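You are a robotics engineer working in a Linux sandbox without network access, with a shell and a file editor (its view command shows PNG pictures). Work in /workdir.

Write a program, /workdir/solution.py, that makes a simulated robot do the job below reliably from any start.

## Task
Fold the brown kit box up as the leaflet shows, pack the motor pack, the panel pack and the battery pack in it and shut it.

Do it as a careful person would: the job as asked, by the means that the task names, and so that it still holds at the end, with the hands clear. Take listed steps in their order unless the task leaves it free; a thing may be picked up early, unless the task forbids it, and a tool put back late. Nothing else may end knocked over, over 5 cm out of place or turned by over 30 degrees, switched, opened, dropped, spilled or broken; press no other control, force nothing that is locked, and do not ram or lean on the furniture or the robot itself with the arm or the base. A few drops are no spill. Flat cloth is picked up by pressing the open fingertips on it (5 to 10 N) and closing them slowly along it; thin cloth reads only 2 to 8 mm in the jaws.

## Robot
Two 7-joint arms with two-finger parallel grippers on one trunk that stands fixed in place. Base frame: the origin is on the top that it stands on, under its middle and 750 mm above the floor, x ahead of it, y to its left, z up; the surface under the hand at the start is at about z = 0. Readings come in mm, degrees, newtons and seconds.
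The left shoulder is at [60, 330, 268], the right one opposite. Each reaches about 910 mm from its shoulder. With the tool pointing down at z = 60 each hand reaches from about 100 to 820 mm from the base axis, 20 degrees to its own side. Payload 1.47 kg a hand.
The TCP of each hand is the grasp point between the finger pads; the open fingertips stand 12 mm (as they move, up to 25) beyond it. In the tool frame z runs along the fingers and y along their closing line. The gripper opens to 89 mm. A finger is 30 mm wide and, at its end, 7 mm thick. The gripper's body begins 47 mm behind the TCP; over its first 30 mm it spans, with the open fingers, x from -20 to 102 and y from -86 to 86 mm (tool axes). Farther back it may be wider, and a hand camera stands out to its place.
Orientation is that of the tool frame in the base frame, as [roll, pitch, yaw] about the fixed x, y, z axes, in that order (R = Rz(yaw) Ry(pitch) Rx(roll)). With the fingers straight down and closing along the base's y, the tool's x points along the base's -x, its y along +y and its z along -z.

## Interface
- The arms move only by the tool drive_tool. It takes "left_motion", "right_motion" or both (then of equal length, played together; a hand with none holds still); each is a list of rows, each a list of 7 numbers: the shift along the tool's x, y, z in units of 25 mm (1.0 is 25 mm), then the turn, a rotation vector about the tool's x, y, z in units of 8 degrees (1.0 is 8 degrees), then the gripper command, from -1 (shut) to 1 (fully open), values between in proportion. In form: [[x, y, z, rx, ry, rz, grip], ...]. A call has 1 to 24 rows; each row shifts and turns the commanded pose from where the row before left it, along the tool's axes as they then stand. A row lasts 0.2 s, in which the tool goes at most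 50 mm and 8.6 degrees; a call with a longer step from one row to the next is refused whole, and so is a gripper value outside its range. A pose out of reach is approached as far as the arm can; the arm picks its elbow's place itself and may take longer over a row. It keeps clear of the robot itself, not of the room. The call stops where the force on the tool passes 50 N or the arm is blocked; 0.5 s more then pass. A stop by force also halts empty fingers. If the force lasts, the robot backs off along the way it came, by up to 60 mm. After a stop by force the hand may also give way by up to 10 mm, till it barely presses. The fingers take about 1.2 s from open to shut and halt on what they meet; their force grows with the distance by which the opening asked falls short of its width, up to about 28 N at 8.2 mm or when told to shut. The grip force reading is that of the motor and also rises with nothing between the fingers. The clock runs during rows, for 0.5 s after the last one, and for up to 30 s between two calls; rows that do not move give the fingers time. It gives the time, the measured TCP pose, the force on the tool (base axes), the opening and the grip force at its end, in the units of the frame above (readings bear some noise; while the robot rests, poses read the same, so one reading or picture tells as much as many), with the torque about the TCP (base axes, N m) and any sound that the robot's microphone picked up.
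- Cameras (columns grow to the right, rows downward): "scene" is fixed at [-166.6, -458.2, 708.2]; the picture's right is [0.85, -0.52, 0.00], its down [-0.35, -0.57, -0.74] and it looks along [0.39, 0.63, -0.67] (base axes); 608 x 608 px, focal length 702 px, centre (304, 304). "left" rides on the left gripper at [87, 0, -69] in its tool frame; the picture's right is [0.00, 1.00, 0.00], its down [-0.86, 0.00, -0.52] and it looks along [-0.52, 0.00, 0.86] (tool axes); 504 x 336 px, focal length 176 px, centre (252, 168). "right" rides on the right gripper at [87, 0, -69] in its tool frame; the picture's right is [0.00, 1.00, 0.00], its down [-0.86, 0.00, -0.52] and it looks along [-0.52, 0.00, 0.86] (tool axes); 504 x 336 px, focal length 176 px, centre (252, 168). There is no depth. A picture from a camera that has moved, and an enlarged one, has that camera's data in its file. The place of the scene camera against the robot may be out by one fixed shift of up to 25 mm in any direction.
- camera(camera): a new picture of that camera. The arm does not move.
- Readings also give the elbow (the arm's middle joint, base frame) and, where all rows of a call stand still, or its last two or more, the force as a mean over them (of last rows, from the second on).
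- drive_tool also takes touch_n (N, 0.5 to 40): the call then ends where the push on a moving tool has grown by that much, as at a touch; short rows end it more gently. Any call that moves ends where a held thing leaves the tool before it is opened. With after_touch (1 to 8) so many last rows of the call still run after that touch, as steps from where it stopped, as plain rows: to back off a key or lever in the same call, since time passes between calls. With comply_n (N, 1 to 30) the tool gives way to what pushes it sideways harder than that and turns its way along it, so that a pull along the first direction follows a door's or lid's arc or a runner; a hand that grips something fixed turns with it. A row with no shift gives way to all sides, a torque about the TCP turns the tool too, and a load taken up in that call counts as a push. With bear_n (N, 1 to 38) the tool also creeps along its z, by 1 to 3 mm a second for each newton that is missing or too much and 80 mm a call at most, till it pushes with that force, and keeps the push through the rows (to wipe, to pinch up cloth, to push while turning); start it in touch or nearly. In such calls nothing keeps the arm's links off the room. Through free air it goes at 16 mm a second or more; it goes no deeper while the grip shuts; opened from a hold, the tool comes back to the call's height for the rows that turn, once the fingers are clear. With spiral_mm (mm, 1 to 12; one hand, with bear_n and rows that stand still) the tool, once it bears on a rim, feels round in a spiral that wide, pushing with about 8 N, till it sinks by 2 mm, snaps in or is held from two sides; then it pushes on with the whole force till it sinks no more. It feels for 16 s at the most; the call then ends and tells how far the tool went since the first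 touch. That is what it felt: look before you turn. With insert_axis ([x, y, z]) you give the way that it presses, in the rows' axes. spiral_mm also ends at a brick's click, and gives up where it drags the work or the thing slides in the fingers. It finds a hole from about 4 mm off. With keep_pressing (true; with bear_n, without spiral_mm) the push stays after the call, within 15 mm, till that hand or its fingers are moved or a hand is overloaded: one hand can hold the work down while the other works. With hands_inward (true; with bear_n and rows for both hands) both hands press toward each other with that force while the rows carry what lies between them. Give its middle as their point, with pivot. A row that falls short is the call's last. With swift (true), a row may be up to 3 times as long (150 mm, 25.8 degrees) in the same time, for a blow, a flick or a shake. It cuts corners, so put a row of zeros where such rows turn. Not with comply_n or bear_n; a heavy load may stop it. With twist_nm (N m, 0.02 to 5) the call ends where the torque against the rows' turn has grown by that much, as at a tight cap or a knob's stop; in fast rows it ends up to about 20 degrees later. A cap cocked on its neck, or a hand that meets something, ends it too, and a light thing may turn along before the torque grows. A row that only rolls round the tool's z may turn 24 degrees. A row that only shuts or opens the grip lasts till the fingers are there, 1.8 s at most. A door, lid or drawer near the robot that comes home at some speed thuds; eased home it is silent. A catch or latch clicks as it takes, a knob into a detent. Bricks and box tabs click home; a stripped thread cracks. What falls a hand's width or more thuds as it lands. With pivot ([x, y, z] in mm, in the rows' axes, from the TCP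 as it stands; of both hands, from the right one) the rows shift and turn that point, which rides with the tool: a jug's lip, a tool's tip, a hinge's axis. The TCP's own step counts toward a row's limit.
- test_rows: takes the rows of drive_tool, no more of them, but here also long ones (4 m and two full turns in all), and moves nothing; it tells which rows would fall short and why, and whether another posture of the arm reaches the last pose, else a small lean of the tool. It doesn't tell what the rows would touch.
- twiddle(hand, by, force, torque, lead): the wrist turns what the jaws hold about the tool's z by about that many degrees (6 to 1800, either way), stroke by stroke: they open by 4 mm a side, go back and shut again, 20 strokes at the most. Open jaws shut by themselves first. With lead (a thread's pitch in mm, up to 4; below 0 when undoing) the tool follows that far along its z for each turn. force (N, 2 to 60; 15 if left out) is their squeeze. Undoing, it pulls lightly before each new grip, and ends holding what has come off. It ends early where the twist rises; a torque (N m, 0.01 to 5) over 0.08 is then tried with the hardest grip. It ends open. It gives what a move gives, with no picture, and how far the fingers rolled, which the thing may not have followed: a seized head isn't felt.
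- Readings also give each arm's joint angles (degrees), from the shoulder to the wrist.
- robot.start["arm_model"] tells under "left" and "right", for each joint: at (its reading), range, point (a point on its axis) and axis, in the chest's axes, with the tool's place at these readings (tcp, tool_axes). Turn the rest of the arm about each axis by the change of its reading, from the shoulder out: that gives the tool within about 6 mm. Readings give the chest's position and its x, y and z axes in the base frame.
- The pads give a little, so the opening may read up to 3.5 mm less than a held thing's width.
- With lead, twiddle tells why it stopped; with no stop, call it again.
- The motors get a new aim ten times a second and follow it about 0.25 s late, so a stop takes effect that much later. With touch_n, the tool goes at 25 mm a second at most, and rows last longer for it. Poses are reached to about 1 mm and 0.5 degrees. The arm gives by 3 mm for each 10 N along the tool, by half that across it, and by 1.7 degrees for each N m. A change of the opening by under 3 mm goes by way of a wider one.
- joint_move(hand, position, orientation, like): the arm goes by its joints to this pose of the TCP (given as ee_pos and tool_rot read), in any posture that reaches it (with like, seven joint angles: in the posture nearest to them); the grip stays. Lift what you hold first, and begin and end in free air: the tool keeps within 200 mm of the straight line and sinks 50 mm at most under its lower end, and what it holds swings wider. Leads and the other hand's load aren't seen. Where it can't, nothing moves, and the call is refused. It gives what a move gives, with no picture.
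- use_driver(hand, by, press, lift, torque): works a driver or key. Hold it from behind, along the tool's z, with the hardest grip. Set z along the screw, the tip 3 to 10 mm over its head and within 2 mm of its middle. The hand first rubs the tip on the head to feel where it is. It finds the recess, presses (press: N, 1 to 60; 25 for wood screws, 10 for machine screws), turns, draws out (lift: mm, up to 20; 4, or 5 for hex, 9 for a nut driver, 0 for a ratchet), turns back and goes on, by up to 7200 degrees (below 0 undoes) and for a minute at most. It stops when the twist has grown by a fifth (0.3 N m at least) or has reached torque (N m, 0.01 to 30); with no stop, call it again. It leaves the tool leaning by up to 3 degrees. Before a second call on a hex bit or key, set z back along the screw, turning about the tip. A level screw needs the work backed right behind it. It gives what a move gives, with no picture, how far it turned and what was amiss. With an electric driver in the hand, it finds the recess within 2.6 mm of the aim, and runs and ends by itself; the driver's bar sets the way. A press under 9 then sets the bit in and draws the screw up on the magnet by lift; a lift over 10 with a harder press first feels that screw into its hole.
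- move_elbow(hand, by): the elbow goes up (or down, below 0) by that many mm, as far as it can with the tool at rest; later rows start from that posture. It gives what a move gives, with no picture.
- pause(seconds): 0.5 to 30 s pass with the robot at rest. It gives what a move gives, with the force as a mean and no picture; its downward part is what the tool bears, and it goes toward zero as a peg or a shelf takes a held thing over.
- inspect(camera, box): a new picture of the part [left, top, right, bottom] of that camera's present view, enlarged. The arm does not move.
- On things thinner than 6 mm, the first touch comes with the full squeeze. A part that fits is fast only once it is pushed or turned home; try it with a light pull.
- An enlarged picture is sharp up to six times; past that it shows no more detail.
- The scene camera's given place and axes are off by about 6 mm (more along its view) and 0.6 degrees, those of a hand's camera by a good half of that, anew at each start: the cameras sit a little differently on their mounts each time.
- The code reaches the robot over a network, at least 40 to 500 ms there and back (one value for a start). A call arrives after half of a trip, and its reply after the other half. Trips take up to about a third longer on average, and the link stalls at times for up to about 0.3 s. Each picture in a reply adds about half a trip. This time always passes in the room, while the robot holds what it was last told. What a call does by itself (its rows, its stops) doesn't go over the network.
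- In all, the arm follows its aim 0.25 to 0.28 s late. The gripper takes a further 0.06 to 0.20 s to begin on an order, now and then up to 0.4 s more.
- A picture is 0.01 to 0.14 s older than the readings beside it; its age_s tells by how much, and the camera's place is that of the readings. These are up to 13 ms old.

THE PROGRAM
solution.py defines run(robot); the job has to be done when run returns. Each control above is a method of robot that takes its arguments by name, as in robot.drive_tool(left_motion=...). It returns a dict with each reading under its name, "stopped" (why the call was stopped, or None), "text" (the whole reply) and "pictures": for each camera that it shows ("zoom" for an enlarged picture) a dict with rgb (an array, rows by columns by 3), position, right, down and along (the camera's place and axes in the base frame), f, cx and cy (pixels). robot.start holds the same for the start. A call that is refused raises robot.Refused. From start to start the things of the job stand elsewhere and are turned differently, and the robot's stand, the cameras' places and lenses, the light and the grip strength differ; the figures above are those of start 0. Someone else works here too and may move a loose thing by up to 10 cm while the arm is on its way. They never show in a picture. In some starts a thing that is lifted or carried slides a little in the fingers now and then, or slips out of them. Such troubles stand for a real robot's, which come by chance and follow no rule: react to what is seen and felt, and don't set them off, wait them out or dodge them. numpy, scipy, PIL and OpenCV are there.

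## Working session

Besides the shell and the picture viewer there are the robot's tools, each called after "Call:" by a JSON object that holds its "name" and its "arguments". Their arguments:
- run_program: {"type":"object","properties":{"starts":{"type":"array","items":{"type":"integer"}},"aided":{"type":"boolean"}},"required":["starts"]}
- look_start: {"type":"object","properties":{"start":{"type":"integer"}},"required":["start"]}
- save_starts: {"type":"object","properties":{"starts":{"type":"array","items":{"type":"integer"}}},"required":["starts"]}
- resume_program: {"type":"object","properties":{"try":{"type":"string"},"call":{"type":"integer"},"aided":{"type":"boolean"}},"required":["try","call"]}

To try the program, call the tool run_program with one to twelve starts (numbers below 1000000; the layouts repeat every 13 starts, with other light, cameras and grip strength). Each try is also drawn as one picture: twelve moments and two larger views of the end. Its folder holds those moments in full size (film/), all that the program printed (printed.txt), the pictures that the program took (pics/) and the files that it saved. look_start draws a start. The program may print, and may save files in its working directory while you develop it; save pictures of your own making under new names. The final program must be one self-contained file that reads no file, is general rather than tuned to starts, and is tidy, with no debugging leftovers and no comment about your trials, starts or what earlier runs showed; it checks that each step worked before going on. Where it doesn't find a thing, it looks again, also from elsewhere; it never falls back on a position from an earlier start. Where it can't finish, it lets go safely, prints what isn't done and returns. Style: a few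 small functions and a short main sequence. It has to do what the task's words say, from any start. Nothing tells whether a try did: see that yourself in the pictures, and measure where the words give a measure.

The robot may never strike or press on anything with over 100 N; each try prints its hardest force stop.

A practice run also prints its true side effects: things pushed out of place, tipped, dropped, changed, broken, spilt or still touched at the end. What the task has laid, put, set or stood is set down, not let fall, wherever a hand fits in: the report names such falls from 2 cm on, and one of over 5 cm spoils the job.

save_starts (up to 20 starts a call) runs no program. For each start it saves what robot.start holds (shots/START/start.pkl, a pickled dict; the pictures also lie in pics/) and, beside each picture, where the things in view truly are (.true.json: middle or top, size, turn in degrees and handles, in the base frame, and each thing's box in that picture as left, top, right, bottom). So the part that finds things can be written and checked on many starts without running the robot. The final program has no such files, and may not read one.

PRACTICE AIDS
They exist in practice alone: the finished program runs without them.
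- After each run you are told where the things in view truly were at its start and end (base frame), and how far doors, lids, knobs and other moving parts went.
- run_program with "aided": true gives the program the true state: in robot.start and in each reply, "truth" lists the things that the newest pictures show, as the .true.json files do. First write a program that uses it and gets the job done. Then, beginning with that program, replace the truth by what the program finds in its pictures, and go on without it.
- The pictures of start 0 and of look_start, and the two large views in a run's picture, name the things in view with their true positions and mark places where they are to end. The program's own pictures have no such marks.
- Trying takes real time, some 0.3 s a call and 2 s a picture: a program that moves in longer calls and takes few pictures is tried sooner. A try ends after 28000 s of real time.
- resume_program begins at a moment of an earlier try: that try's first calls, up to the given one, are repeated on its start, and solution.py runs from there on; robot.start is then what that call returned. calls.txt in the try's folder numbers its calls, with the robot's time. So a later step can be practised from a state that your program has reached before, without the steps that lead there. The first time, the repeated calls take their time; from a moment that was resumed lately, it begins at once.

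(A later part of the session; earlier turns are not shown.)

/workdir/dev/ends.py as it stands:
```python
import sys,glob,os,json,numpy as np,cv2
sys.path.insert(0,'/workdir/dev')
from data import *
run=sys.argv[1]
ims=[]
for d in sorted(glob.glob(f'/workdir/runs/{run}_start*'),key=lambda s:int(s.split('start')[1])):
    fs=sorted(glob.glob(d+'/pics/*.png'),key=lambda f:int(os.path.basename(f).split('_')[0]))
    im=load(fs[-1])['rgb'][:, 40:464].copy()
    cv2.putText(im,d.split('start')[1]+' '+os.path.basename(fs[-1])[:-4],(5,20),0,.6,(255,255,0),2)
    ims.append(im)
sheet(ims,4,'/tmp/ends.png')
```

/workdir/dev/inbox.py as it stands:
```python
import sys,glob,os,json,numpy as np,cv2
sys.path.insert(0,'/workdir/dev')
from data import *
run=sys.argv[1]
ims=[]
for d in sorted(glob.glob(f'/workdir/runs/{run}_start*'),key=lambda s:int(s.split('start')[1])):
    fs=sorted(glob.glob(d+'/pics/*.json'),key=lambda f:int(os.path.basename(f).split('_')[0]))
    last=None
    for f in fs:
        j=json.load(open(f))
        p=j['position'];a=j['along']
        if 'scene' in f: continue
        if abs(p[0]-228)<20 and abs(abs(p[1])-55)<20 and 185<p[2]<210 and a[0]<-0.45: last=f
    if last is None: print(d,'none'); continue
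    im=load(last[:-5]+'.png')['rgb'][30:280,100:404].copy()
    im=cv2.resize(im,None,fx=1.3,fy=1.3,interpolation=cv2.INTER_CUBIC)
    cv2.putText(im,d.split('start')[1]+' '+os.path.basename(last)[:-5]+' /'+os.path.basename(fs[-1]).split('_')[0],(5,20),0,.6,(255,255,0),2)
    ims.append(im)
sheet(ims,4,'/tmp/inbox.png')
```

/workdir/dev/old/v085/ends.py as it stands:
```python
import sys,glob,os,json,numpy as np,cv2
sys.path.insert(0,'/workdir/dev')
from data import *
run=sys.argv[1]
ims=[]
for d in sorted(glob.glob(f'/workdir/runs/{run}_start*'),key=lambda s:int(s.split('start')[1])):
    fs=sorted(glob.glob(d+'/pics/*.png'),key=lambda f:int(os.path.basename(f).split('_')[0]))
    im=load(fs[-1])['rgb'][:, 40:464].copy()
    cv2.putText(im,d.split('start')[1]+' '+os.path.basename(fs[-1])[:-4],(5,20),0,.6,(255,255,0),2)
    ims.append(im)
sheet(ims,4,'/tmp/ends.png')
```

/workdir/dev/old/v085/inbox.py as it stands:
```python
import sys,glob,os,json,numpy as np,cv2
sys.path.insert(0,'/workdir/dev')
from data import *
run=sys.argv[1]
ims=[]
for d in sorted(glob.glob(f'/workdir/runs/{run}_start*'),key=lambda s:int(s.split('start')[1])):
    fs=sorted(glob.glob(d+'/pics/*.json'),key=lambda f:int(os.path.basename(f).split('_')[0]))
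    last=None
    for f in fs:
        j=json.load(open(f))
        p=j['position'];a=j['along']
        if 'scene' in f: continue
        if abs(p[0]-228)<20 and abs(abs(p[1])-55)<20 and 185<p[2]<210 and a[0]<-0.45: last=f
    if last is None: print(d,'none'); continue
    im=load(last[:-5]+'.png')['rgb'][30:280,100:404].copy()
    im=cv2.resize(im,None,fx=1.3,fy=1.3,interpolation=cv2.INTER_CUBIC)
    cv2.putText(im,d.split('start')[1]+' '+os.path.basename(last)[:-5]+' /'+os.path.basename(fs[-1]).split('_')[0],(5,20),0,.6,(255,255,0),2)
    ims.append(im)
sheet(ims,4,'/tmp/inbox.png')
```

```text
truly, parts that move: brown kit box left front ear turns from 90 (shut) to 0 (open) degrees: -0 at the start, -24.4 to 147.7 on the way, 89.6 at the end; brown kit box left lid wing turns from 90 (shut) to 0 (open) degrees: 0 at the start, 0 to 172 on the way, 89.9 at the end; brown kit box left back ear turns from 90 (shut) to 0 (open) degrees: 0 at the start, -24.3 to 172 on the way, 89.4 at the end; brown kit box lid turns from 90 (shut) to 0 (open) degrees: 0 at the start, -1.9 to 92.3 on the way, 92.3 at the end; brown kit box left side turns from 90 (shut) to 0 (open) degrees: 0 at the start, 0 to 146.2 on the way, 89.6 at the end; brown kit box lid flap turns from 90 (shut) to 0 (open) degrees: 0 at the start, 0 to 106.8 on the way, 87.2 at the end; brown kit box back wall turns from 90 (shut) to 0 (open) degrees: -0 at the start, -0.7 to 90.6 on the way, 87.3 at the end; brown kit box front wall turns from 90 (shut) to 0 (open) degrees: -0 at the start, -0.2 to 90.6 on the way, 89.4 at the end

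start 177: the program ran to its end; ended at 1305 s after 624 calls; force stops 0; side effects: none; picture: runs/090_start177/film.png
truly, at the start (base frame, mm): brown kit box middle [151.0, -144.0, 2.0], turned -176.0 degrees; motor pack middle [200.0, 269.0, 22.0], turned -178.0 degrees; brown kit box inside top [151.0, -146.0, 3.0], turned -176.0 degrees; panel pack middle [195.0, 191.0, 17.0], turned 173.0 degrees; battery pack middle [191.0, 114.0, 18.0], turned -175.0 degrees; brown kit box left side middle [271.0, -137.0, 2.0], turned to 0.0 degrees (shut 90.0, open 0.0); brown kit box left front ear middle [265.0, -40.0, 2.0], turned to -0.0 degrees (shut 90.0, open 0.0); brown kit box left back ear middle [277.0, -232.0, 2.0], turned to 0.0 degrees (shut 90.0, open 0.0); pack board middle [195.0, 191.0, 4.0], turned 177.0 degrees; brown kit box front wall middle [145.0, -49.0, 2.0], turned to -0.0 degrees (shut 90.0, open 0.0); brown kit box wall top middle [143.0, -21.0, 2.0], turned to -0.0 degrees (shut 90.0, open 0.0); brown kit box left lid wing middle [273.0, -326.0, 2.0], turned to 0.0 degrees (shut 90.0, open 0.0); brown kit box inner wall middle [142.0, 5.0, 2.0], turned to 0.0 degrees (shut 90.0, open 0.0); brown kit box back wall middle [157.0, -240.0, 2.0], turned to -0.0 degrees (shut 90.0, open 0.0)
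truly, at the end (base frame, mm): brown kit box lid middle [186.0, -62.0, 48.0], turned to 93.2 degrees (shut 90.0, open 0.0); brown kit box wall top middle [182.0, 13.0, 50.0], turned to 89.0 degrees (shut 90.0, open 0.0); brown kit box back wall middle [189.0, -128.0, 26.0], turned to 87.7 degrees (shut 90.0, open 0.0); brown kit box inner wall middle [182.0, 10.0, 26.0], turned to 90.2 degrees (shut 90.0, open 0.0); brown kit box left lid wing middle [275.0, -55.0, 30.0], turned to 98.3 degrees (shut 90.0, open 0.0); brown kit box front wall middle [182.0, 17.0, 26.0], turned to 89.4 degrees (shut 90.0, open 0.0); brown kit box right side middle [89.0, -60.0, 26.0], turned to 89.4 degrees (shut 90.0, open 0.0); brown kit box left side middle [282.0, -50.0, 26.0], turned to 89.8 degrees (shut 90.0, open 0.0); pack board middle [195.0, 191.0, 4.0], turned 177.0 degrees; box leaflet middle [-204.0, -48.0, 133.0], turned 102.0 degrees
truly, parts that move: brown kit box left side turns from 90 (shut) to 0 (open) degrees: 0 at the start, 0 to 145.4 on the way, 89.8 at the end; brown kit box left front ear turns from 90 (shut) to 0 (open) degrees: -0 at the start, -22.3 to 143.6 on the way, 89.6 at the end; brown kit box left back ear turns from 90 (shut) to 0 (open) degrees: 0 at the start, -22.3 to 172 on the way, 92 at the end; brown kit box front wall turns from 90 (shut) to 0 (open) degrees: -0 at the start, -0.2 to 90.6 on the way, 89.4 at the end; brown kit box wall top turns from 90 (shut) to 0 (open) degrees: -0 at the start, -0 to 96.4 on the way, 89 at the end; brown kit box left lid wing turns from 90 (shut) to 0 (open) degrees: 0 at the start, 0 to 172 on the way, 98.3 at the end; brown kit box inner wall turns from 90 (shut) to 0 (open) degrees: 0 at the start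, 0 to 107.1 on the way, 90.2 at the end; brown kit box back wall turns from 90 (shut) to 0 (open) degrees: -0 at the start, -0.2 to 90.6 on the way, 87.7 at the end
transfer: stopped in row 1 (left hand): the held thing left the tool; the commanded pose is now the measured one

start 178: the program ran to its end; ended at 1105 s after 593 calls; force stops 0; side effects: none; picture: runs/090_start178/film.png
truly, at the start (base frame, mm): brown kit box middle [195.0, -161.0, 2.0], turned 161.0 degrees; motor pack middle [211.0, 194.0, 22.0], turned 94.0 degrees; brown kit box inside top [195.0, -163.0, 3.0], turned 161.0 degrees; panel pack middle [133.0, 195.0, 17.0], turned 85.0 degrees; battery pack middle [55.0, 197.0, 18.0], turned 97.0 degrees; brown kit box left front ear middle [341.0, -107.0, 2.0], turned to -0.0 degrees (shut 90.0, open 0.0); brown kit box left side middle [310.0, -200.0, 2.0], turned to 0.0 degrees (shut 90.0, open 0.0); brown kit box left back ear middle [279.0, -290.0, 2.0], turned to 0.0 degrees (shut 90.0, open 0.0); brown kit box front wall middle [226.0, -70.0, 2.0], turned to -0.0 degrees (shut 90.0, open 0.0); brown kit box wall top middle [234.0, -44.0, 2.0], turned to -0.0 degrees (shut 90.0, open 0.0); brown kit box inner wall middle [243.0, -19.0, 2.0], turned to 0.0 degrees (shut 90.0, open 0.0); brown kit box back wall middle [165.0, -252.0, 2.0], turned to -0.0 degrees (shut 90.0, open 0.0); brown kit box left lid wing middle [240.0, -376.0, 2.0], turned to 0.0 degrees (shut 90.0, open 0.0); brown kit box right front ear middle [112.0, -31.0, 2.0], turned to -0.0 degrees (shut 90.0, open 0.0); pack board middle [133.0, 195.0, 4.0], turned 89.0 degrees; brown kit box lid middle [136.0, -338.0, 2.0], turned to 0.0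 degrees (shut 90.0, open 0.0)
truly, at the end (base frame, mm): brown kit box middle [184.0, -55.0, 2.0], turned -177.0 degrees; brown kit box lid middle [185.0, -62.0, 50.0], turned to 92.3 degrees (shut 90.0, open 0.0); brown kit box wall top middle [181.0, 14.0, 50.0], turned to 88.7 degrees (shut 90.0, open 0.0); brown kit box lid flap middle [182.0, 6.0, 30.0], turned to 87.3 degrees (shut 90.0, open 0.0); brown kit box back wall middle [188.0, -127.0, 26.0], turned to 87.6 degrees (shut 90.0, open 0.0); brown kit box left lid wing middle [275.0, -55.0, 32.0], turned to 94.7 degrees (shut 90.0, open 0.0); brown kit box inner wall middle [182.0, 10.0, 26.0], turned to 90.4 degrees (shut 90.0, open 0.0); brown kit box front wall middle [181.0, 17.0, 26.0], turned to 89.4 degrees (shut 90.0, open 0.0); brown kit box left side middle [281.0, -51.0, 26.0], turned to 90.0 degrees (shut 90.0, open 0.0); brown kit box right side middle [88.0, -59.0, 26.0], turned to 89.2 degrees (shut 90.0, open 0.0); pack board middle [133.0, 195.0, 4.0], turned 89.0 degrees; box leaflet middle [-167.0, -68.0, 133.0], turned 92.0 degrees
truly, parts that move: brown kit box left front ear turns from 90 (shut) to 0 (open) degrees: -0 at the start, -18.7 to 146.8 on the way, 89.6 at the end; brown kit box left side turns from 90 (shut) to 0 (open) degrees: 0 at the start, 0 to 143.8 on the way, 90 at the end; brown kit box left back ear turns from 90 (shut) to 0 (open) degrees: 0 at the start, -18.7 to 172 on the way, 91.6 at the end; brown kit box front wall turns from 90 (shut) to 0 (open) degrees: -0 at the start, -0.2 to 90.6 on the way, 89.4 at the end; brown kit box wall top turns from 90 (shut) to 0 (open) degrees: -0 at the start, -0.2 to 96.2 on the way, 88.7 at the end; brown kit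 box inner wall turns from 90 (shut) to 0 (open) degrees: 0 at the start, 0 to 108.5 on the way, 90.4 at the end; brown kit box back wall turns from 90 (shut) to 0 (open) degrees: -0 at the start, -0.3 to 90.6 on the way, 87.6 at the end; brown kit box left lid wing turns from 90 (shut) to 0 (open) degrees: 0 at the start, 0 to 172 on the way, 94.7 at the end

start 179: the program ran to its end; ended at 1275 s after 615 calls; force stops 0; side effects: none; picture: runs/090_start179/film.png
truly, at the start (base frame, mm): brown kit box middle [73.0, -180.0, 2.0], turned -172.0 degrees; motor pack middle [155.0, 72.0, 22.0], turned -1.0 degrees; brown kit box inside top [73.0, -182.0, 3.0], turned -172.0 degrees; panel pack middle [163.0, 150.0, 17.0], turned -10.0 degrees; battery pack middle [171.0, 228.0, 18.0], turned 2.0 degrees; brown kit box left back ear middle [206.0, -257.0, 2.0], turned to 0.0 degrees (shut 90.0, open 0.0); brown kit box left side middle [192.0, -163.0, 2.0], turned to 0.0 degrees (shut 90.0, open 0.0); brown kit box left lid wing middle [209.0, -352.0, 2.0], turned to 0.0 degrees (shut 90.0, open 0.0); pack board middle [163.0, 150.0, 4.0], turned -6.0 degrees; brown kit box left front ear middle [178.0, -66.0, 2.0], turned to -0.0 degrees (shut 90.0, open 0.0); brown kit box back wall middle [87.0, -275.0, 2.0], turned to -0.0 degrees (shut 90.0, open 0.0)
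truly, at the end (base frame, mm): brown kit box lid middle [185.0, -59.0, 53.0], turned to 90.0 degrees (shut 90.0, open 0.0); brown kit box wall top middle [181.0, 17.0, 50.0], turned to 87.8 degrees (shut 90.0, open 0.0); brown kit box lid flap middle [181.0, 8.0, 36.0], turned to 89.2 degrees (shut 90.0, open 0.0); brown kit box back wall middle [189.0, -124.0, 26.0], turned to 87.4 degrees (shut 90.0, open 0.0); brown kit box left lid wing middle [276.0, -50.0, 35.0], turned to 91.7 degrees (shut 90.0, open 0.0); brown kit box inner wall middle [181.0, 13.0, 26.0], turned to 91.4 degrees (shut 90.0, open 0.0); brown kit box front wall middle [181.0, 20.0, 26.0], turned to 89.4 degrees (shut 90.0, open 0.0); brown kit box left side middle [281.0, -46.0, 26.0], turned to 90.5 degrees (shut 90.0, open 0.0); brown kit box right side middle [88.0, -57.0, 26.0], turned to 89.1 degrees (shut 90.0, open 0.0); pack board middle [152.0, 161.0, 4.0], turned -10.0 degrees; box leaflet middle [-237.0, -133.0, 133.0], turned 108.0 degrees
truly, parts that move: brown kit box left back ear turns from 90 (shut) to 0 (open) degrees: 0 at the start, -24.5 to 172 on the way, 91.8 at the end; brown kit box left side turns from 90 (shut) to 0 (open) degrees: 0 at the start, 0 to 146.3 on the way, 90.5 at the end; brown kit box left lid wing turns from 90 (shut) to 0 (open) degrees: 0 at the start, 0 to 172 on the way, 91.7 at the end; brown kit box left front ear turns from 90 (shut) to 0 (open) degrees: -0 at the start, -24.5 to 146.3 on the way, 89.6 at the end; brown kit box back wall turns from 90 (shut) to 0 (open) degrees: -0 at the start, -0.4 to 90.7 on the way, 87.4 at the end; brown kit box lid turns from 90 (shut) to 0 (open) degrees: 0 at the start, -0.7 to 90 on the way,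 90 at the end; brown kit box lid flap turns from 90 (shut) to 0 (open) degrees: 0 at the start, 0 to 120.2 on the way, 89.2 at the end; brown kit box front wall turns from 90 (shut) to 0 (open) degrees: -0 at the start, -0.2 to 90.5 on the way, 89.4 at the end

start 180: the program ran to its end; ended at 1066 s after 595 calls; force stops 0; side effects: none; picture: runs/090_start180/film.png
truly, at the start (base frame, mm): brown kit box middle [158.0, 107.0, 2.0], turned 7.0 degrees; motor pack middle [90.0, -182.0, 22.0], turned -78.0 degrees; brown kit box inside top [157.0, 109.0, 3.0], turned 7.0 degrees; panel pack middle [167.0, -173.0, 17.0], turned -87.0 degrees; battery pack middle [245.0, -163.0, 18.0], turned -75.0 degrees; box leaflet middle [440.0, 1.0, 133.0], turned -84.0 degrees; brown kit box right side middle [277.0, 123.0, 2.0], turned to 0.0 degrees (shut 90.0, open 0.0); brown kit box right front ear middle [290.0, 26.0, 2.0], turned to -0.0 degrees (shut 90.0, open 0.0); pack board middle [167.0, -173.0, 4.0], turned -83.0 degrees; brown kit box right back ear middle [265.0, 217.0, 2.0], turned to 0.0 degrees (shut 90.0, open 0.0); brown kit box inner wall middle [177.0, -41.0, 2.0], turned to 0.0 degrees (shut 90.0, open 0.0); brown kit box wall top middle [173.0, -15.0, 2.0], turned to -0.0 degrees (shut 90.0, open 0.0); brown kit box right lid wing middle [242.0, 309.0, 2.0], turned to 0.0 degrees (shut 90.0, open 0.0); brown kit box front wall middle [170.0, 12.0, 2.0], turned to -0.0 degrees (shut 90.0, open 0.0)
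truly, at the end (base frame, mm): brown kit box inside top [189.0, 62.0, 3.0], turned -5.0 degrees; brown kit box lid middle [190.0, 67.0, 50.0], turned to 92.1 degrees (shut 90.0, open 0.0); brown kit box wall top middle [183.0, -8.0, 50.0], turned to 88.4 degrees (shut 90.0, open 0.0); brown kit box lid flap middle [184.0, 0.0, 30.0], turned to 87.5 degrees (shut 90.0, open 0.0); brown kit box back wall middle [196.0, 132.0, 26.0], turned to 87.6 degrees (shut 90.0, open 0.0); brown kit box left lid wing middle [99.0, 73.0, 32.0], turned to 91.8 degrees (shut 90.0, open 0.0); brown kit box inner wall middle [183.0, -4.0, 26.0], turned to 90.7 degrees (shut 90.0, open 0.0); brown kit box front wall middle [182.0, -12.0, 26.0], turned to 89.4 degrees (shut 90.0, open 0.0); brown kit box right lid wing middle [281.0, 55.0, 32.0], turned to 90.6 degrees (shut 90.0, open 0.0); brown kit box left side middle [94.0, 69.0, 26.0], turned to 91.5 degrees (shut 90.0, open 0.0); brown kit box right side middle [285.0, 51.0, 26.0], turned to 90.0 degrees (shut 90.0, open 0.0); box leaflet middle [440.0, 1.0, 133.0], turned -84.0 degrees; pack board middle [167.0, -173.0, 4.0], turned -83.0 degrees
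truly, parts that move: brown kit box right side turns from 90 (shut) to 0 (open) degrees: 0 at the start, 0 to 145.2 on the way, 90 at the end; brown kit box right front ear turns from 90 (shut) to 0 (open) degrees: -0 at the start, -22 to 144.6 on the way, 89.6 at the end; brown kit box right back ear turns from 90 (shut) to 0 (open) degrees: 0 at the start, -21.9 to 172 on the way, 91.7 at the end; brown kit box inner wall turns from 90 (shut) to 0 (open) degrees: 0 at the start, 0 to 107.9 on the way, 90.7 at the end; brown kit box wall top turns from 90 (shut) to 0 (open) degrees: -0 at the start, -0.1 to 95.1 on the way, 88.4 at the end; brown kit box right lid wing turns from 90 (shut) to 0 (open) degrees: 0 at the start, 0 to 172 on the way, 90.6 at the end; brown kit box front wall turns from 90 (shut) to 0 (open) degrees: -0 at the start, -0.2 to 90.6 on the way, 89.4 at the end; brown kit box lid turns from 90 (shut) to 0 (open) degrees: 0 at the start, -1.4 to 92.1 on the way, 92.1 at the end

start 181: the program ran to its end; ended at 1031 s after 638 calls; force stops 0; side effects: none; picture: runs/090_start181/film.png
truly, at the start (base frame, mm): brown kit box middle [99.0, -163.0, 2.0], turned 20.0 degrees; motor pack middle [377.0, -578.0, 22.0], turned 66.0 degrees; brown kit box inside top [98.0, -161.0, 3.0], turned 20.0 degrees; panel pack middle [309.0, -540.0, 17.0], turned 57.0 degrees; battery pack middle [241.0, -502.0, 18.0], turned 69.0 degrees; box leaflet middle [438.0, -115.0, 133.0], turned -75.0 degrees; brown kit box right side middle [212.0, -121.0, 2.0], turned to 0.0 degrees (shut 90.0, open 0.0); brown kit box right front ear middle [246.0, -213.0, 2.0], turned to -0.0 degrees (shut 90.0, open 0.0); brown kit box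 right back ear middle [179.0, -32.0, 2.0], turned to 0.0 degrees (shut 90.0, open 0.0); brown kit box right lid wing middle [137.0, 53.0, 2.0], turned to 0.0 degrees (shut 90.0, open 0.0); yellow t-shirt middle [101.0, -1023.0, 36.0]; brown kit box front wall middle [132.0, -253.0, 2.0], turned to -0.0 degrees (shut 90.0, open 0.0); brown kit box back wall middle [66.0, -73.0, 2.0], turned to -0.0 degrees (shut 90.0, open 0.0); brown kit box wall top middle [141.0, -279.0, 2.0], turned to -0.0 degrees (shut 90.0, open 0.0); brown kit box inner wall middle [151.0, -304.0, 2.0], turned to -0.0 degrees (shut 90.0, open 0.0); pack board middle [309.0, -540.0, 4.0], turned 61.0 degrees
truly, at the end (base frame, mm): brown kit box inside top [190.0, 60.0, 3.0], turned -4.0 degrees; brown kit box lid middle [190.0, 64.0, 50.0], turned to 91.0 degrees (shut 90.0, open 0.0); brown kit box wall top middle [185.0, -10.0, 50.0], turned to 86.1 degrees (shut 90.0, open 0.0); brown kit box back wall middle [195.0, 130.0, 26.0], turned to 88.8 degrees (shut 90.0, open 0.0); brown kit box inner wall middle [185.0, -7.0, 26.0], turned to 93.1 degrees (shut 90.0, open 0.0); brown kit box left lid wing middle [99.0, 68.0, 32.0], turned to 91.0 degrees (shut 90.0, open 0.0); brown kit box front wall middle [184.0, -14.0, 26.0], turned to 89.4 degrees (shut 90.0, open 0.0); brown kit box right lid wing middle [281.0, 54.0, 32.0], turned to 93.1 degrees (shut 90.0, open 0.0); brown kit box left side middle [93.0, 65.0, 26.0], turned to 89.1 degrees (shut 90.0, open 0.0); brown kit box right side middle [286.0, 50.0, 26.0], turned to 90.0 degrees (shut 90.0, open 0.0); box leaflet middle [448.0, -119.0, 133.0], turned -77.0 degrees
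truly, parts that move: brown kit box right side turns from 90 (shut) to 0 (open) degrees: 0 at the start, 0 to 144.4 on the way, 90 at the end; brown kit box right front ear turns from 90 (shut) to 0 (open) degrees: -0 at the start, -19.9 to 149.3 on the way, 89.6 at the end; brown kit box right back ear turns from 90 (shut) to 0 (open) degrees: 0 at the start, -19.9 to 172 on the way, 91.1 at the end; brown kit box right lid wing turns from 90 (shut) to 0 (open) degrees: 0 at the start, 0 to 172 on the way, 93.1 at the end; brown kit box front wall turns from 90 (shut) to 0 (open) degrees: -0 at the start, -0.2 to 90.6 on the way, 89.4 at the end; brown kit box back wall turns from 90 (shut) to 0 (open) degrees: -0 at the start, -0.9 to 90.6 on the way, 88.8 at the end; brown kit box wall top turns from 90 (shut) to 0 (open) degrees: -0 at the start, -0 to 92 on the way, 86.1 at the end; brown kit box inner wall turns from 90 (shut) to 0 (open) degrees: -0 at the start, -0 to 109.4 on the way, 93.1 at the end
```

```bash
cd /workdir && cmp solution.py dev/old/v090/solution.py && echo same; python3 dev/inbox.py 090; python3 dev/ends.py 090; ls
```

```text
same
__pycache__
dev
log.txt
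looks.jsonl
pics
runs
shots
solution.py
start0
```

View /tmp/inbox.png

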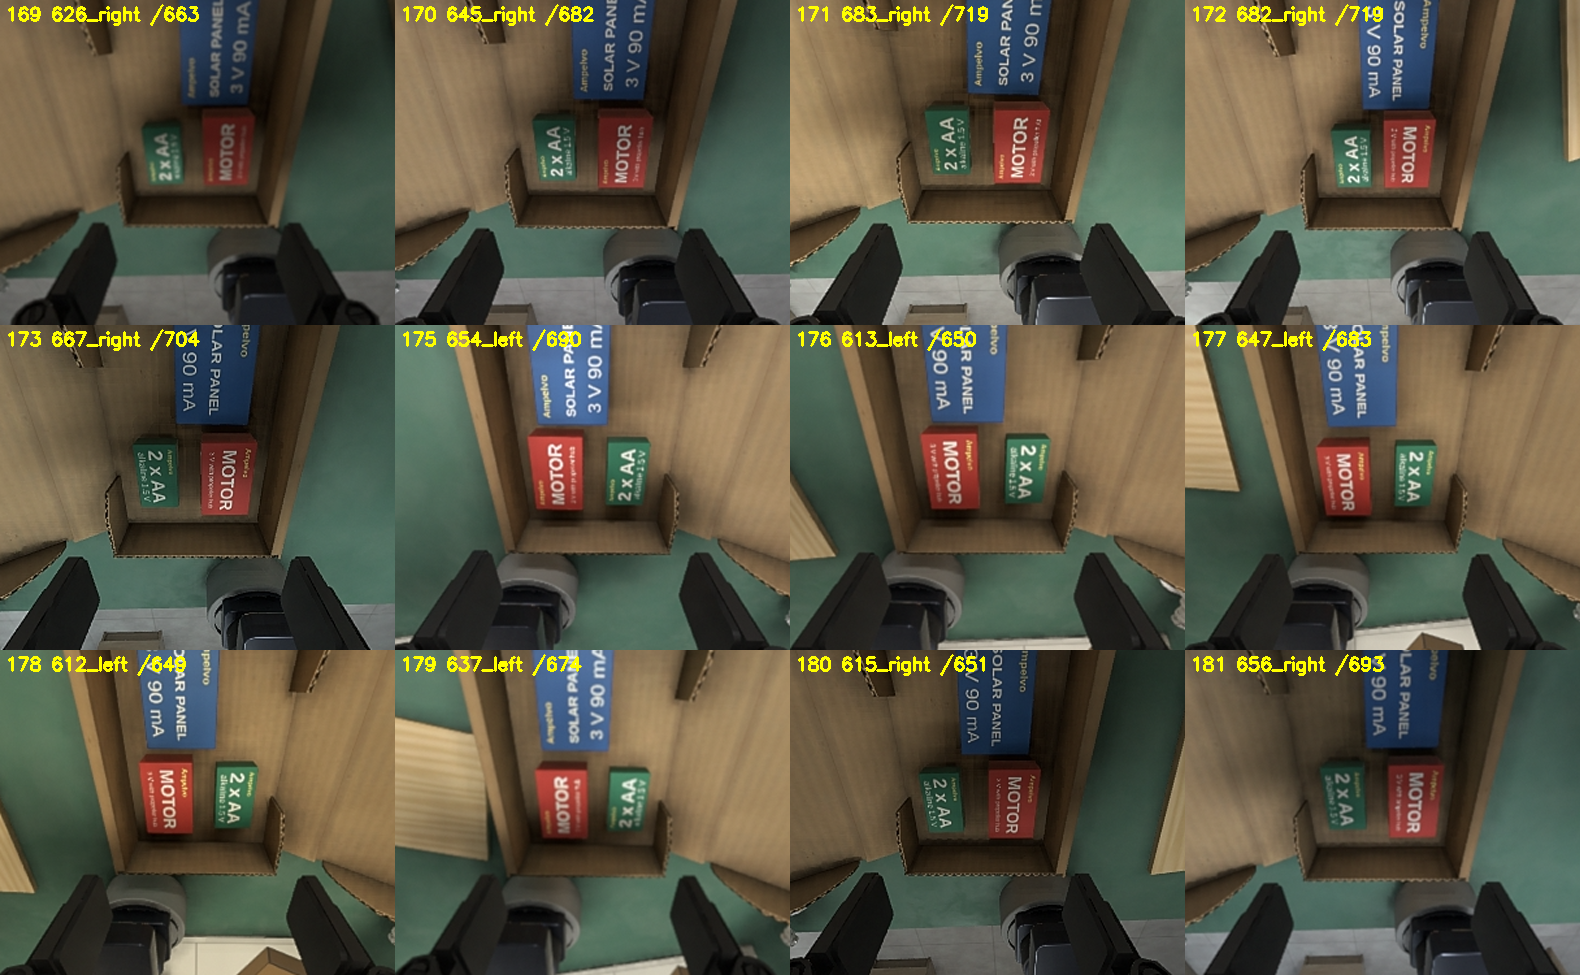

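View /tmp/ends.png

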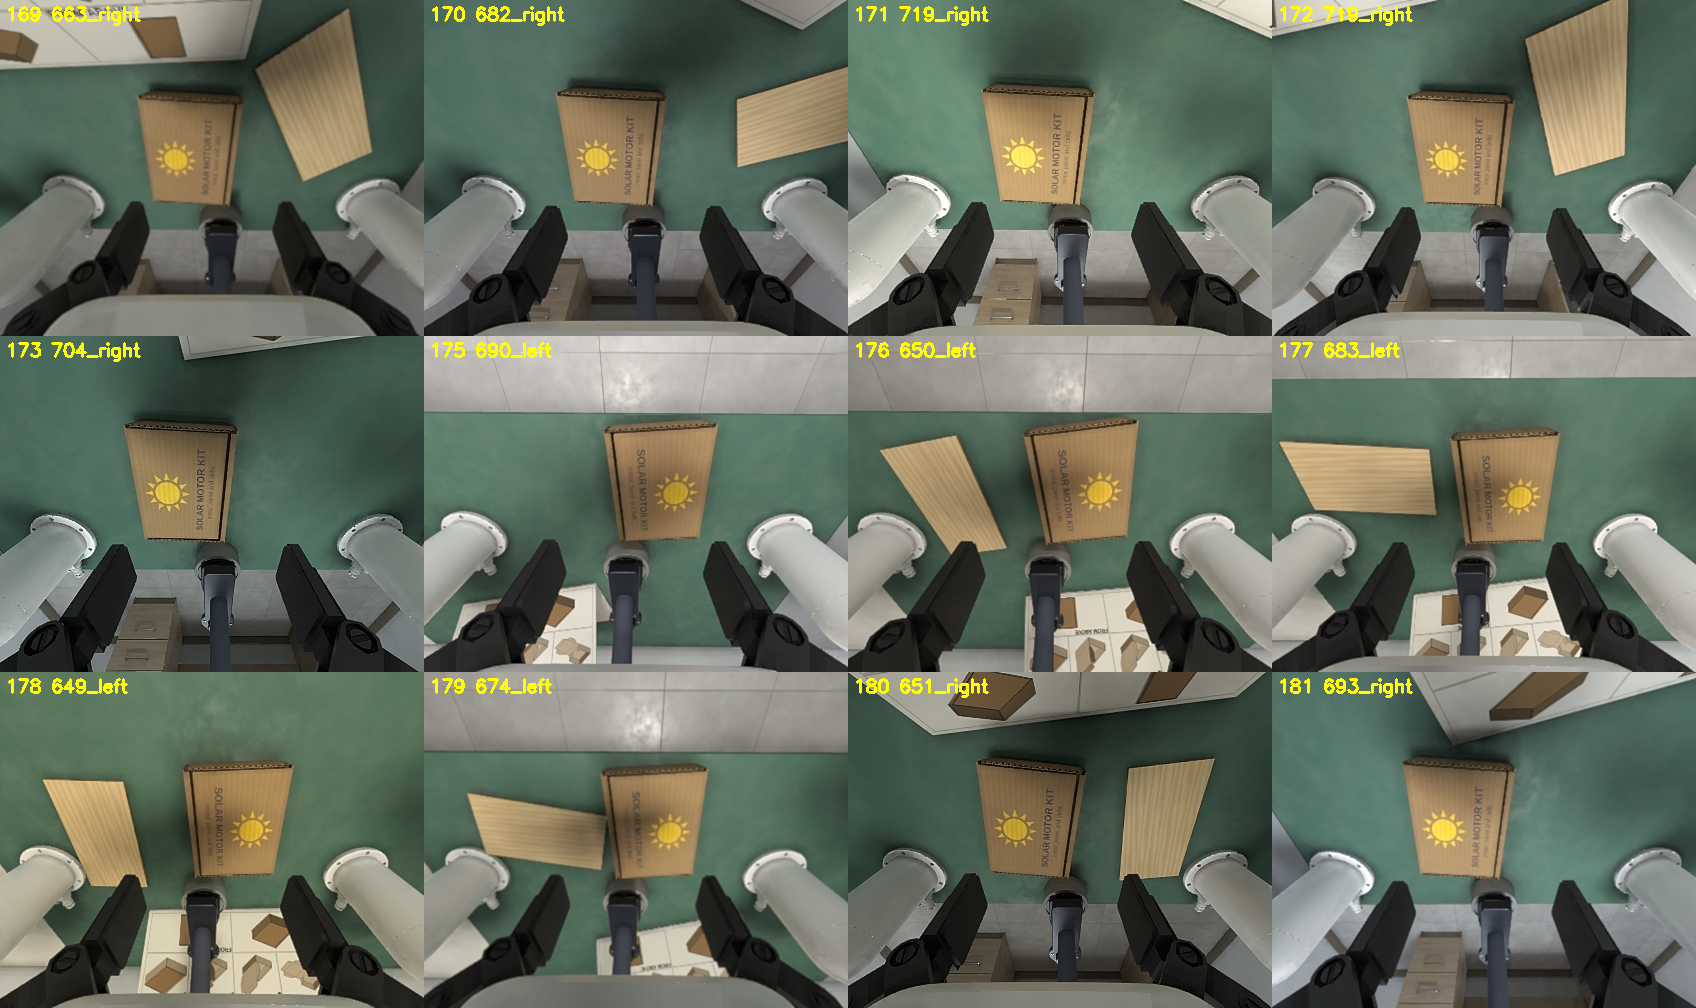

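```bash
cd /workdir && ls -d runs/*090* | head -20; d=$(ls -d runs/*090* | tail -1); ls $d; ls $d/film 2>/dev/null
```

```text
runs/090_start169
runs/090_start170
runs/090_start171
runs/090_start172
runs/090_start173
runs/090_start175
runs/090_start176
runs/090_start177
runs/090_start178
runs/090_start179
runs/090_start180
runs/090_start181
calls.txt
film
film.png
pics
printed.txt
solution.py
00_0s.png
01_36s.png
02_76s.png
03_112s.png
04_160s.png
05_225s.png
06_357s.png
07_493s.png
08_645s.png
09_755s.png
10_887s.png
11_1031s.png
```

```bash
cd /workdir && grep -nE "open\(|pickle|json|truth|imwrite|\.save|start [0-9]|trial|TODO|debug" solution.py; sed -n 1,40p solution.py; tail -60 solution.py
```

```text
"""Folds the kit box, packs the three packs in it and shuts it.

The work is done in the box's frame: origin at the middle of its floor, y toward the lid, x away from
the robot ("far"). It is mirrored if need be, so that hand N is always the one at the lid's end and
hand F the one at the front wall's. The box is found by fitting a model of its hinged panels to the
hand cameras' pictures. Lengths are in mm, angles in degrees, forces in N.
"""
import re
from contextlib import suppress

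import cv2
import numpy as np
from scipy.spatial.transform import Rotation

X, Y, Z = np.eye(3)
WIDE = 89.0                      # the jaws' full opening


# ---- Poses and arms ----

class Failed(Exception):
    """An action did not go as it should."""


def vec(*v):
    return np.array(v, float)


def unit(v):
    return np.asarray(v, float) / np.linalg.norm(v)


def turn(axis, degrees):
    return Rotation.from_rotvec(unit(axis) * np.radians(degrees)).as_matrix()


def sin(degrees):
    return np.sin(np.radians(degrees))


            move_pack(rig, left[0], vec(*PACKS[left[0]][2], 3))
        else:
            return
    raise Failed('the packs do not lie right')


# ---- The job ----

def attempt(rig, action, *arguments):
    """Tries an action; where it goes wrong, the hands back off."""
    try:
        action(rig, *arguments)
        return True
    except (Failed, rig.robot.Refused) as trouble:
        print(f'{action.__name__}: {trouble}')
        back_off(rig)
        return False


# each step in the leaflet's order, where the box lies for it, the angles at which it leaves the creases and the least that will do
STEPS = (
    (survey, FLAT, {}, {}),
    (far_side, FLAT, {'far side': 74, 'far front ear': -10, 'far back ear': -10}, {'far side': 55}),
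    (near_side, SIDES, {'near side': 74, 'near front ear': -12, 'near back ear': -12}, {'near side': 55}),
    (near_ears, SIDES, {'near side': 70, 'near front ear': 76, 'near back ear': 76}, {'near front ear': 55, 'near back ear': 55}),
    (far_ears, EARS, {'far side': 70, 'near side': 74, 'far front ear': 76, 'far back ear': 76}, {'far front ear': 55, 'far back ear': 55}),
    (front_wall, TRAY, {'front wall': 38, 'wall top': 8, 'inner wall': 22}, {'front wall': 20}),
    (roll_wall, TRAY, ROLLED, {'front wall': 78, 'inner wall': 70}),
    (firm_ears, CLEAR, {'near back ear': 92, 'far back ear': 92}, {'near back ear': 75, 'far back ear': 75}),
    (clear_the_way, CLEAR, {}, {}),
    (back_wall, LID, {'back wall': 36, 'lid': 2, 'flap': 24}, {'back wall': 25}),
    (near_wing, ROCKED, {'near wing': 94}, {'near wing': 85}),
    (far_wing, ROCKED, {'far wing': 94}, {'far wing': 85}),
    (fold_flap, ROCKED, {'flap': 56}, {'flap': 40}),
    (pack_box, PACKING, {}, {}),
    (shut_lid, PACKING, SHUT, {'back wall': 78, 'lid': 80}),
)


def achieve(rig, step, place, expected, least):
    """Does a step, and again if it goes wrong or the panels do not stand at their least angles."""
    for _ in range(6):
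        bring(rig, place)
        went_well = attempt(rig, step)
        look_round(rig, expected)
        if went_well and all(rig.angle[panel] >= angle for panel, angle in least.items()):
            return
    raise Failed(f'{step.__name__} did not work')


def run(robot):
    rig, left = Rig(robot), list(STEPS)
    try:
        find_blank(rig)
        while left:
            achieve(rig, *left[0])
            left.pop(0)
    except (Failed, robot.Refused) as trouble:
        back_off(rig)
        print(f'Stopped: {trouble}. Not done:', ', '.join(step.__name__.replace('_', ' ') for step, *_ in left))
```

View /workdir/runs/090_start181/film.png

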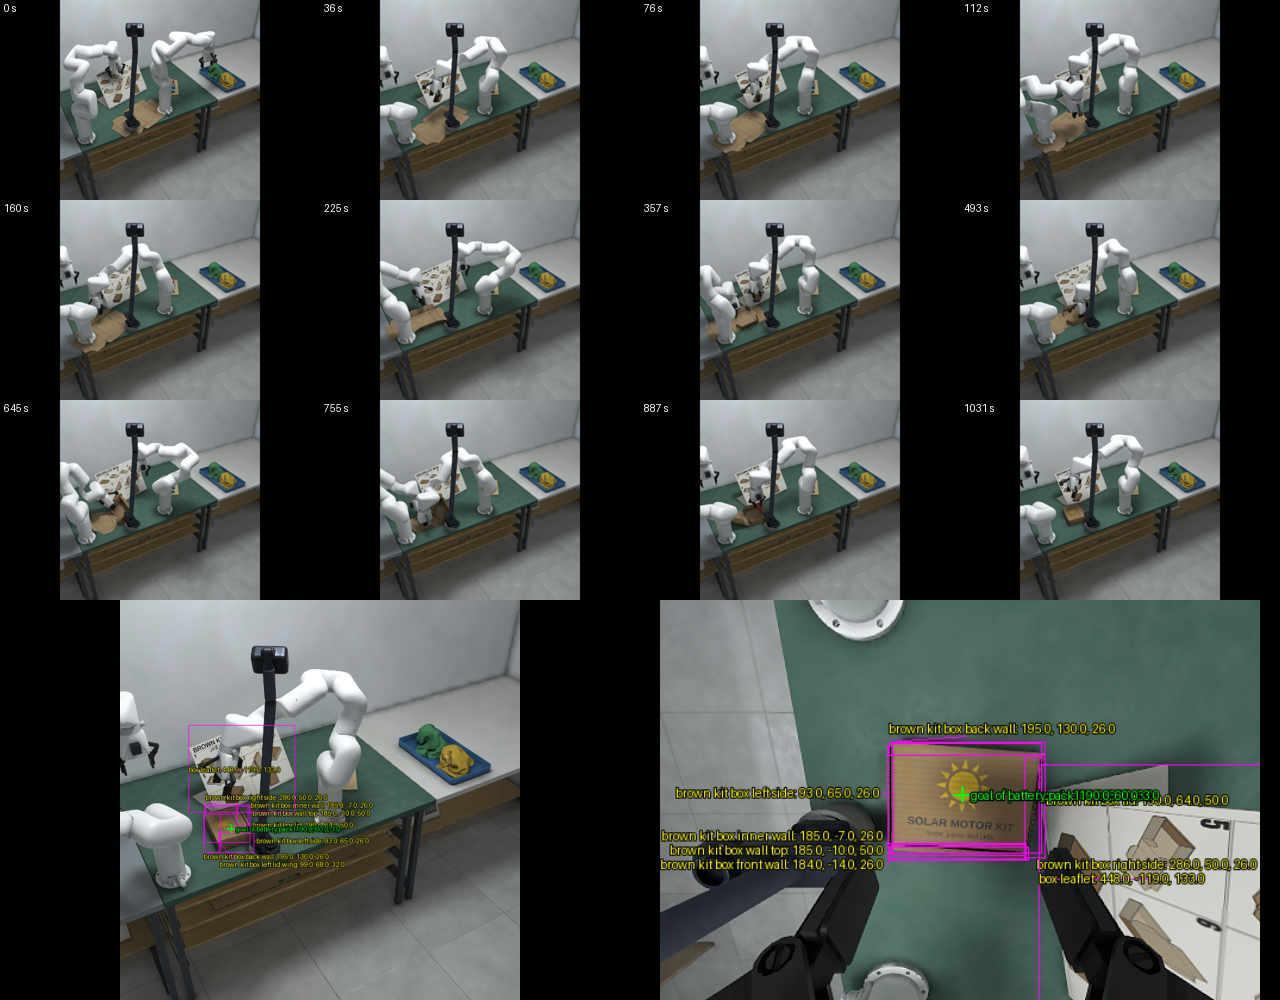

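View /workdir/runs/090_start180/film.png

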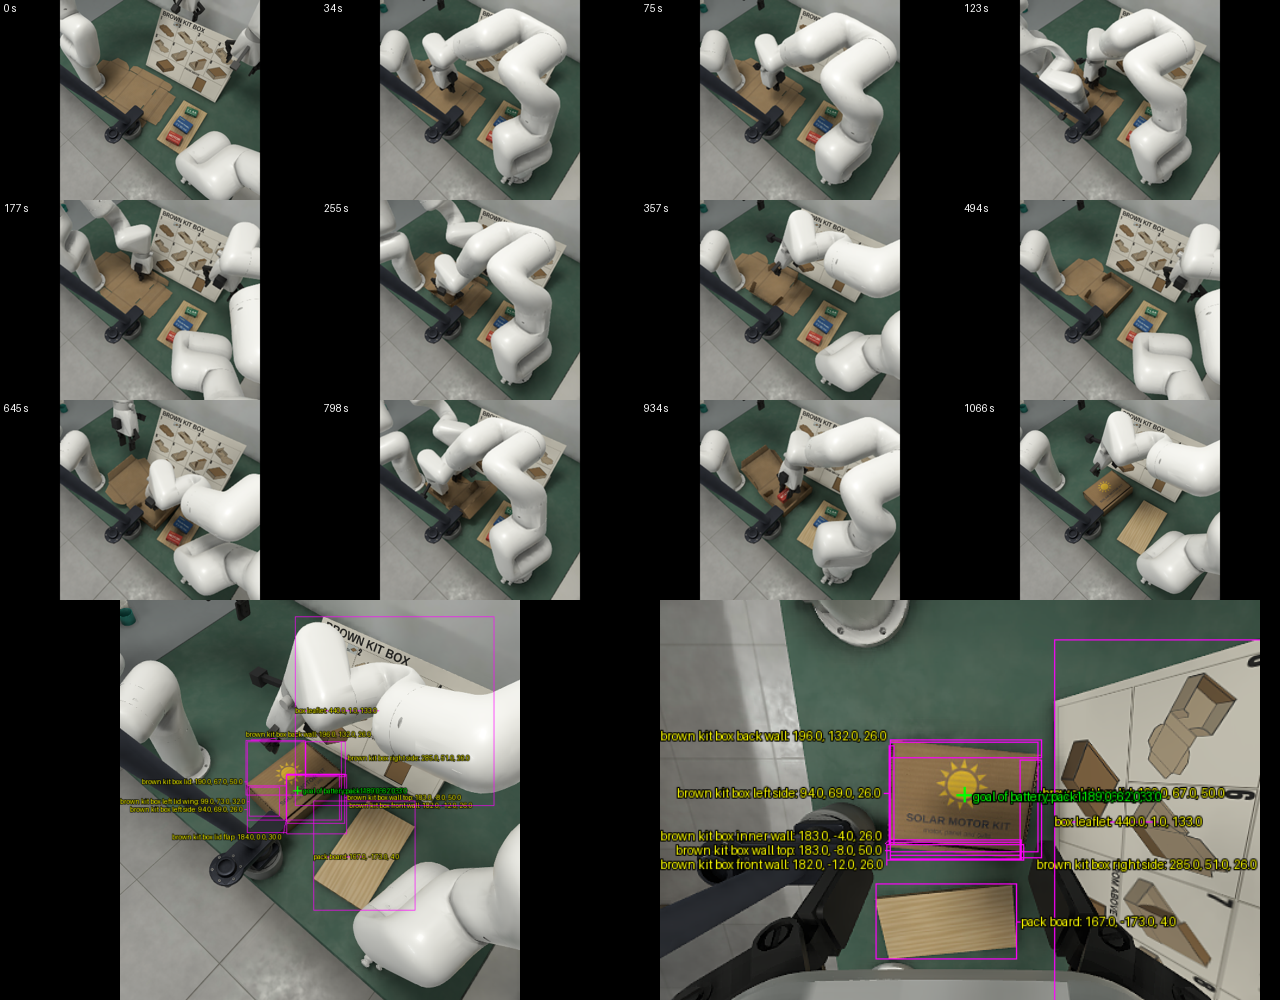

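```bash
cd /workdir && for d in runs/090_*; do echo "== $d"; cat $d/printed.txt | cut -c1-260; done
```

```text
== runs/090_start169
transfer: stopped in row 12 (right hand): the held thing left the tool; the commanded pose is now the measured one
== runs/090_start170
back_wall: stopped in row 6 (right hand): the force on the tool passed its limit at 50 N (the readings are from after the stop); the commanded pose is now the measured one
== runs/090_start171
drag_blank: stopped in row 10 (right hand): the force on the tool passed its limit at 50 N (the readings are from after the stop); the commanded pose is now the measured one
drag_blank: stopped in row 15 (right hand): the force on the tool passed its limit at 50 N (the readings are from after the stop); the commanded pose is now the measured one
== runs/090_start172
transfer: a pose was out of reach
== runs/090_start173
drag_blank: stopped in row 14 (right hand): the force on the tool passed its limit at 50 N (the readings are from after the stop); the commanded pose is now the measured one
== runs/090_start175
== runs/090_start176
== runs/090_start177
transfer: stopped in row 1 (left hand): the held thing left the tool; the commanded pose is now the measured one
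== runs/090_start178
== runs/090_start179
== runs/090_start180
== runs/090_start181
```

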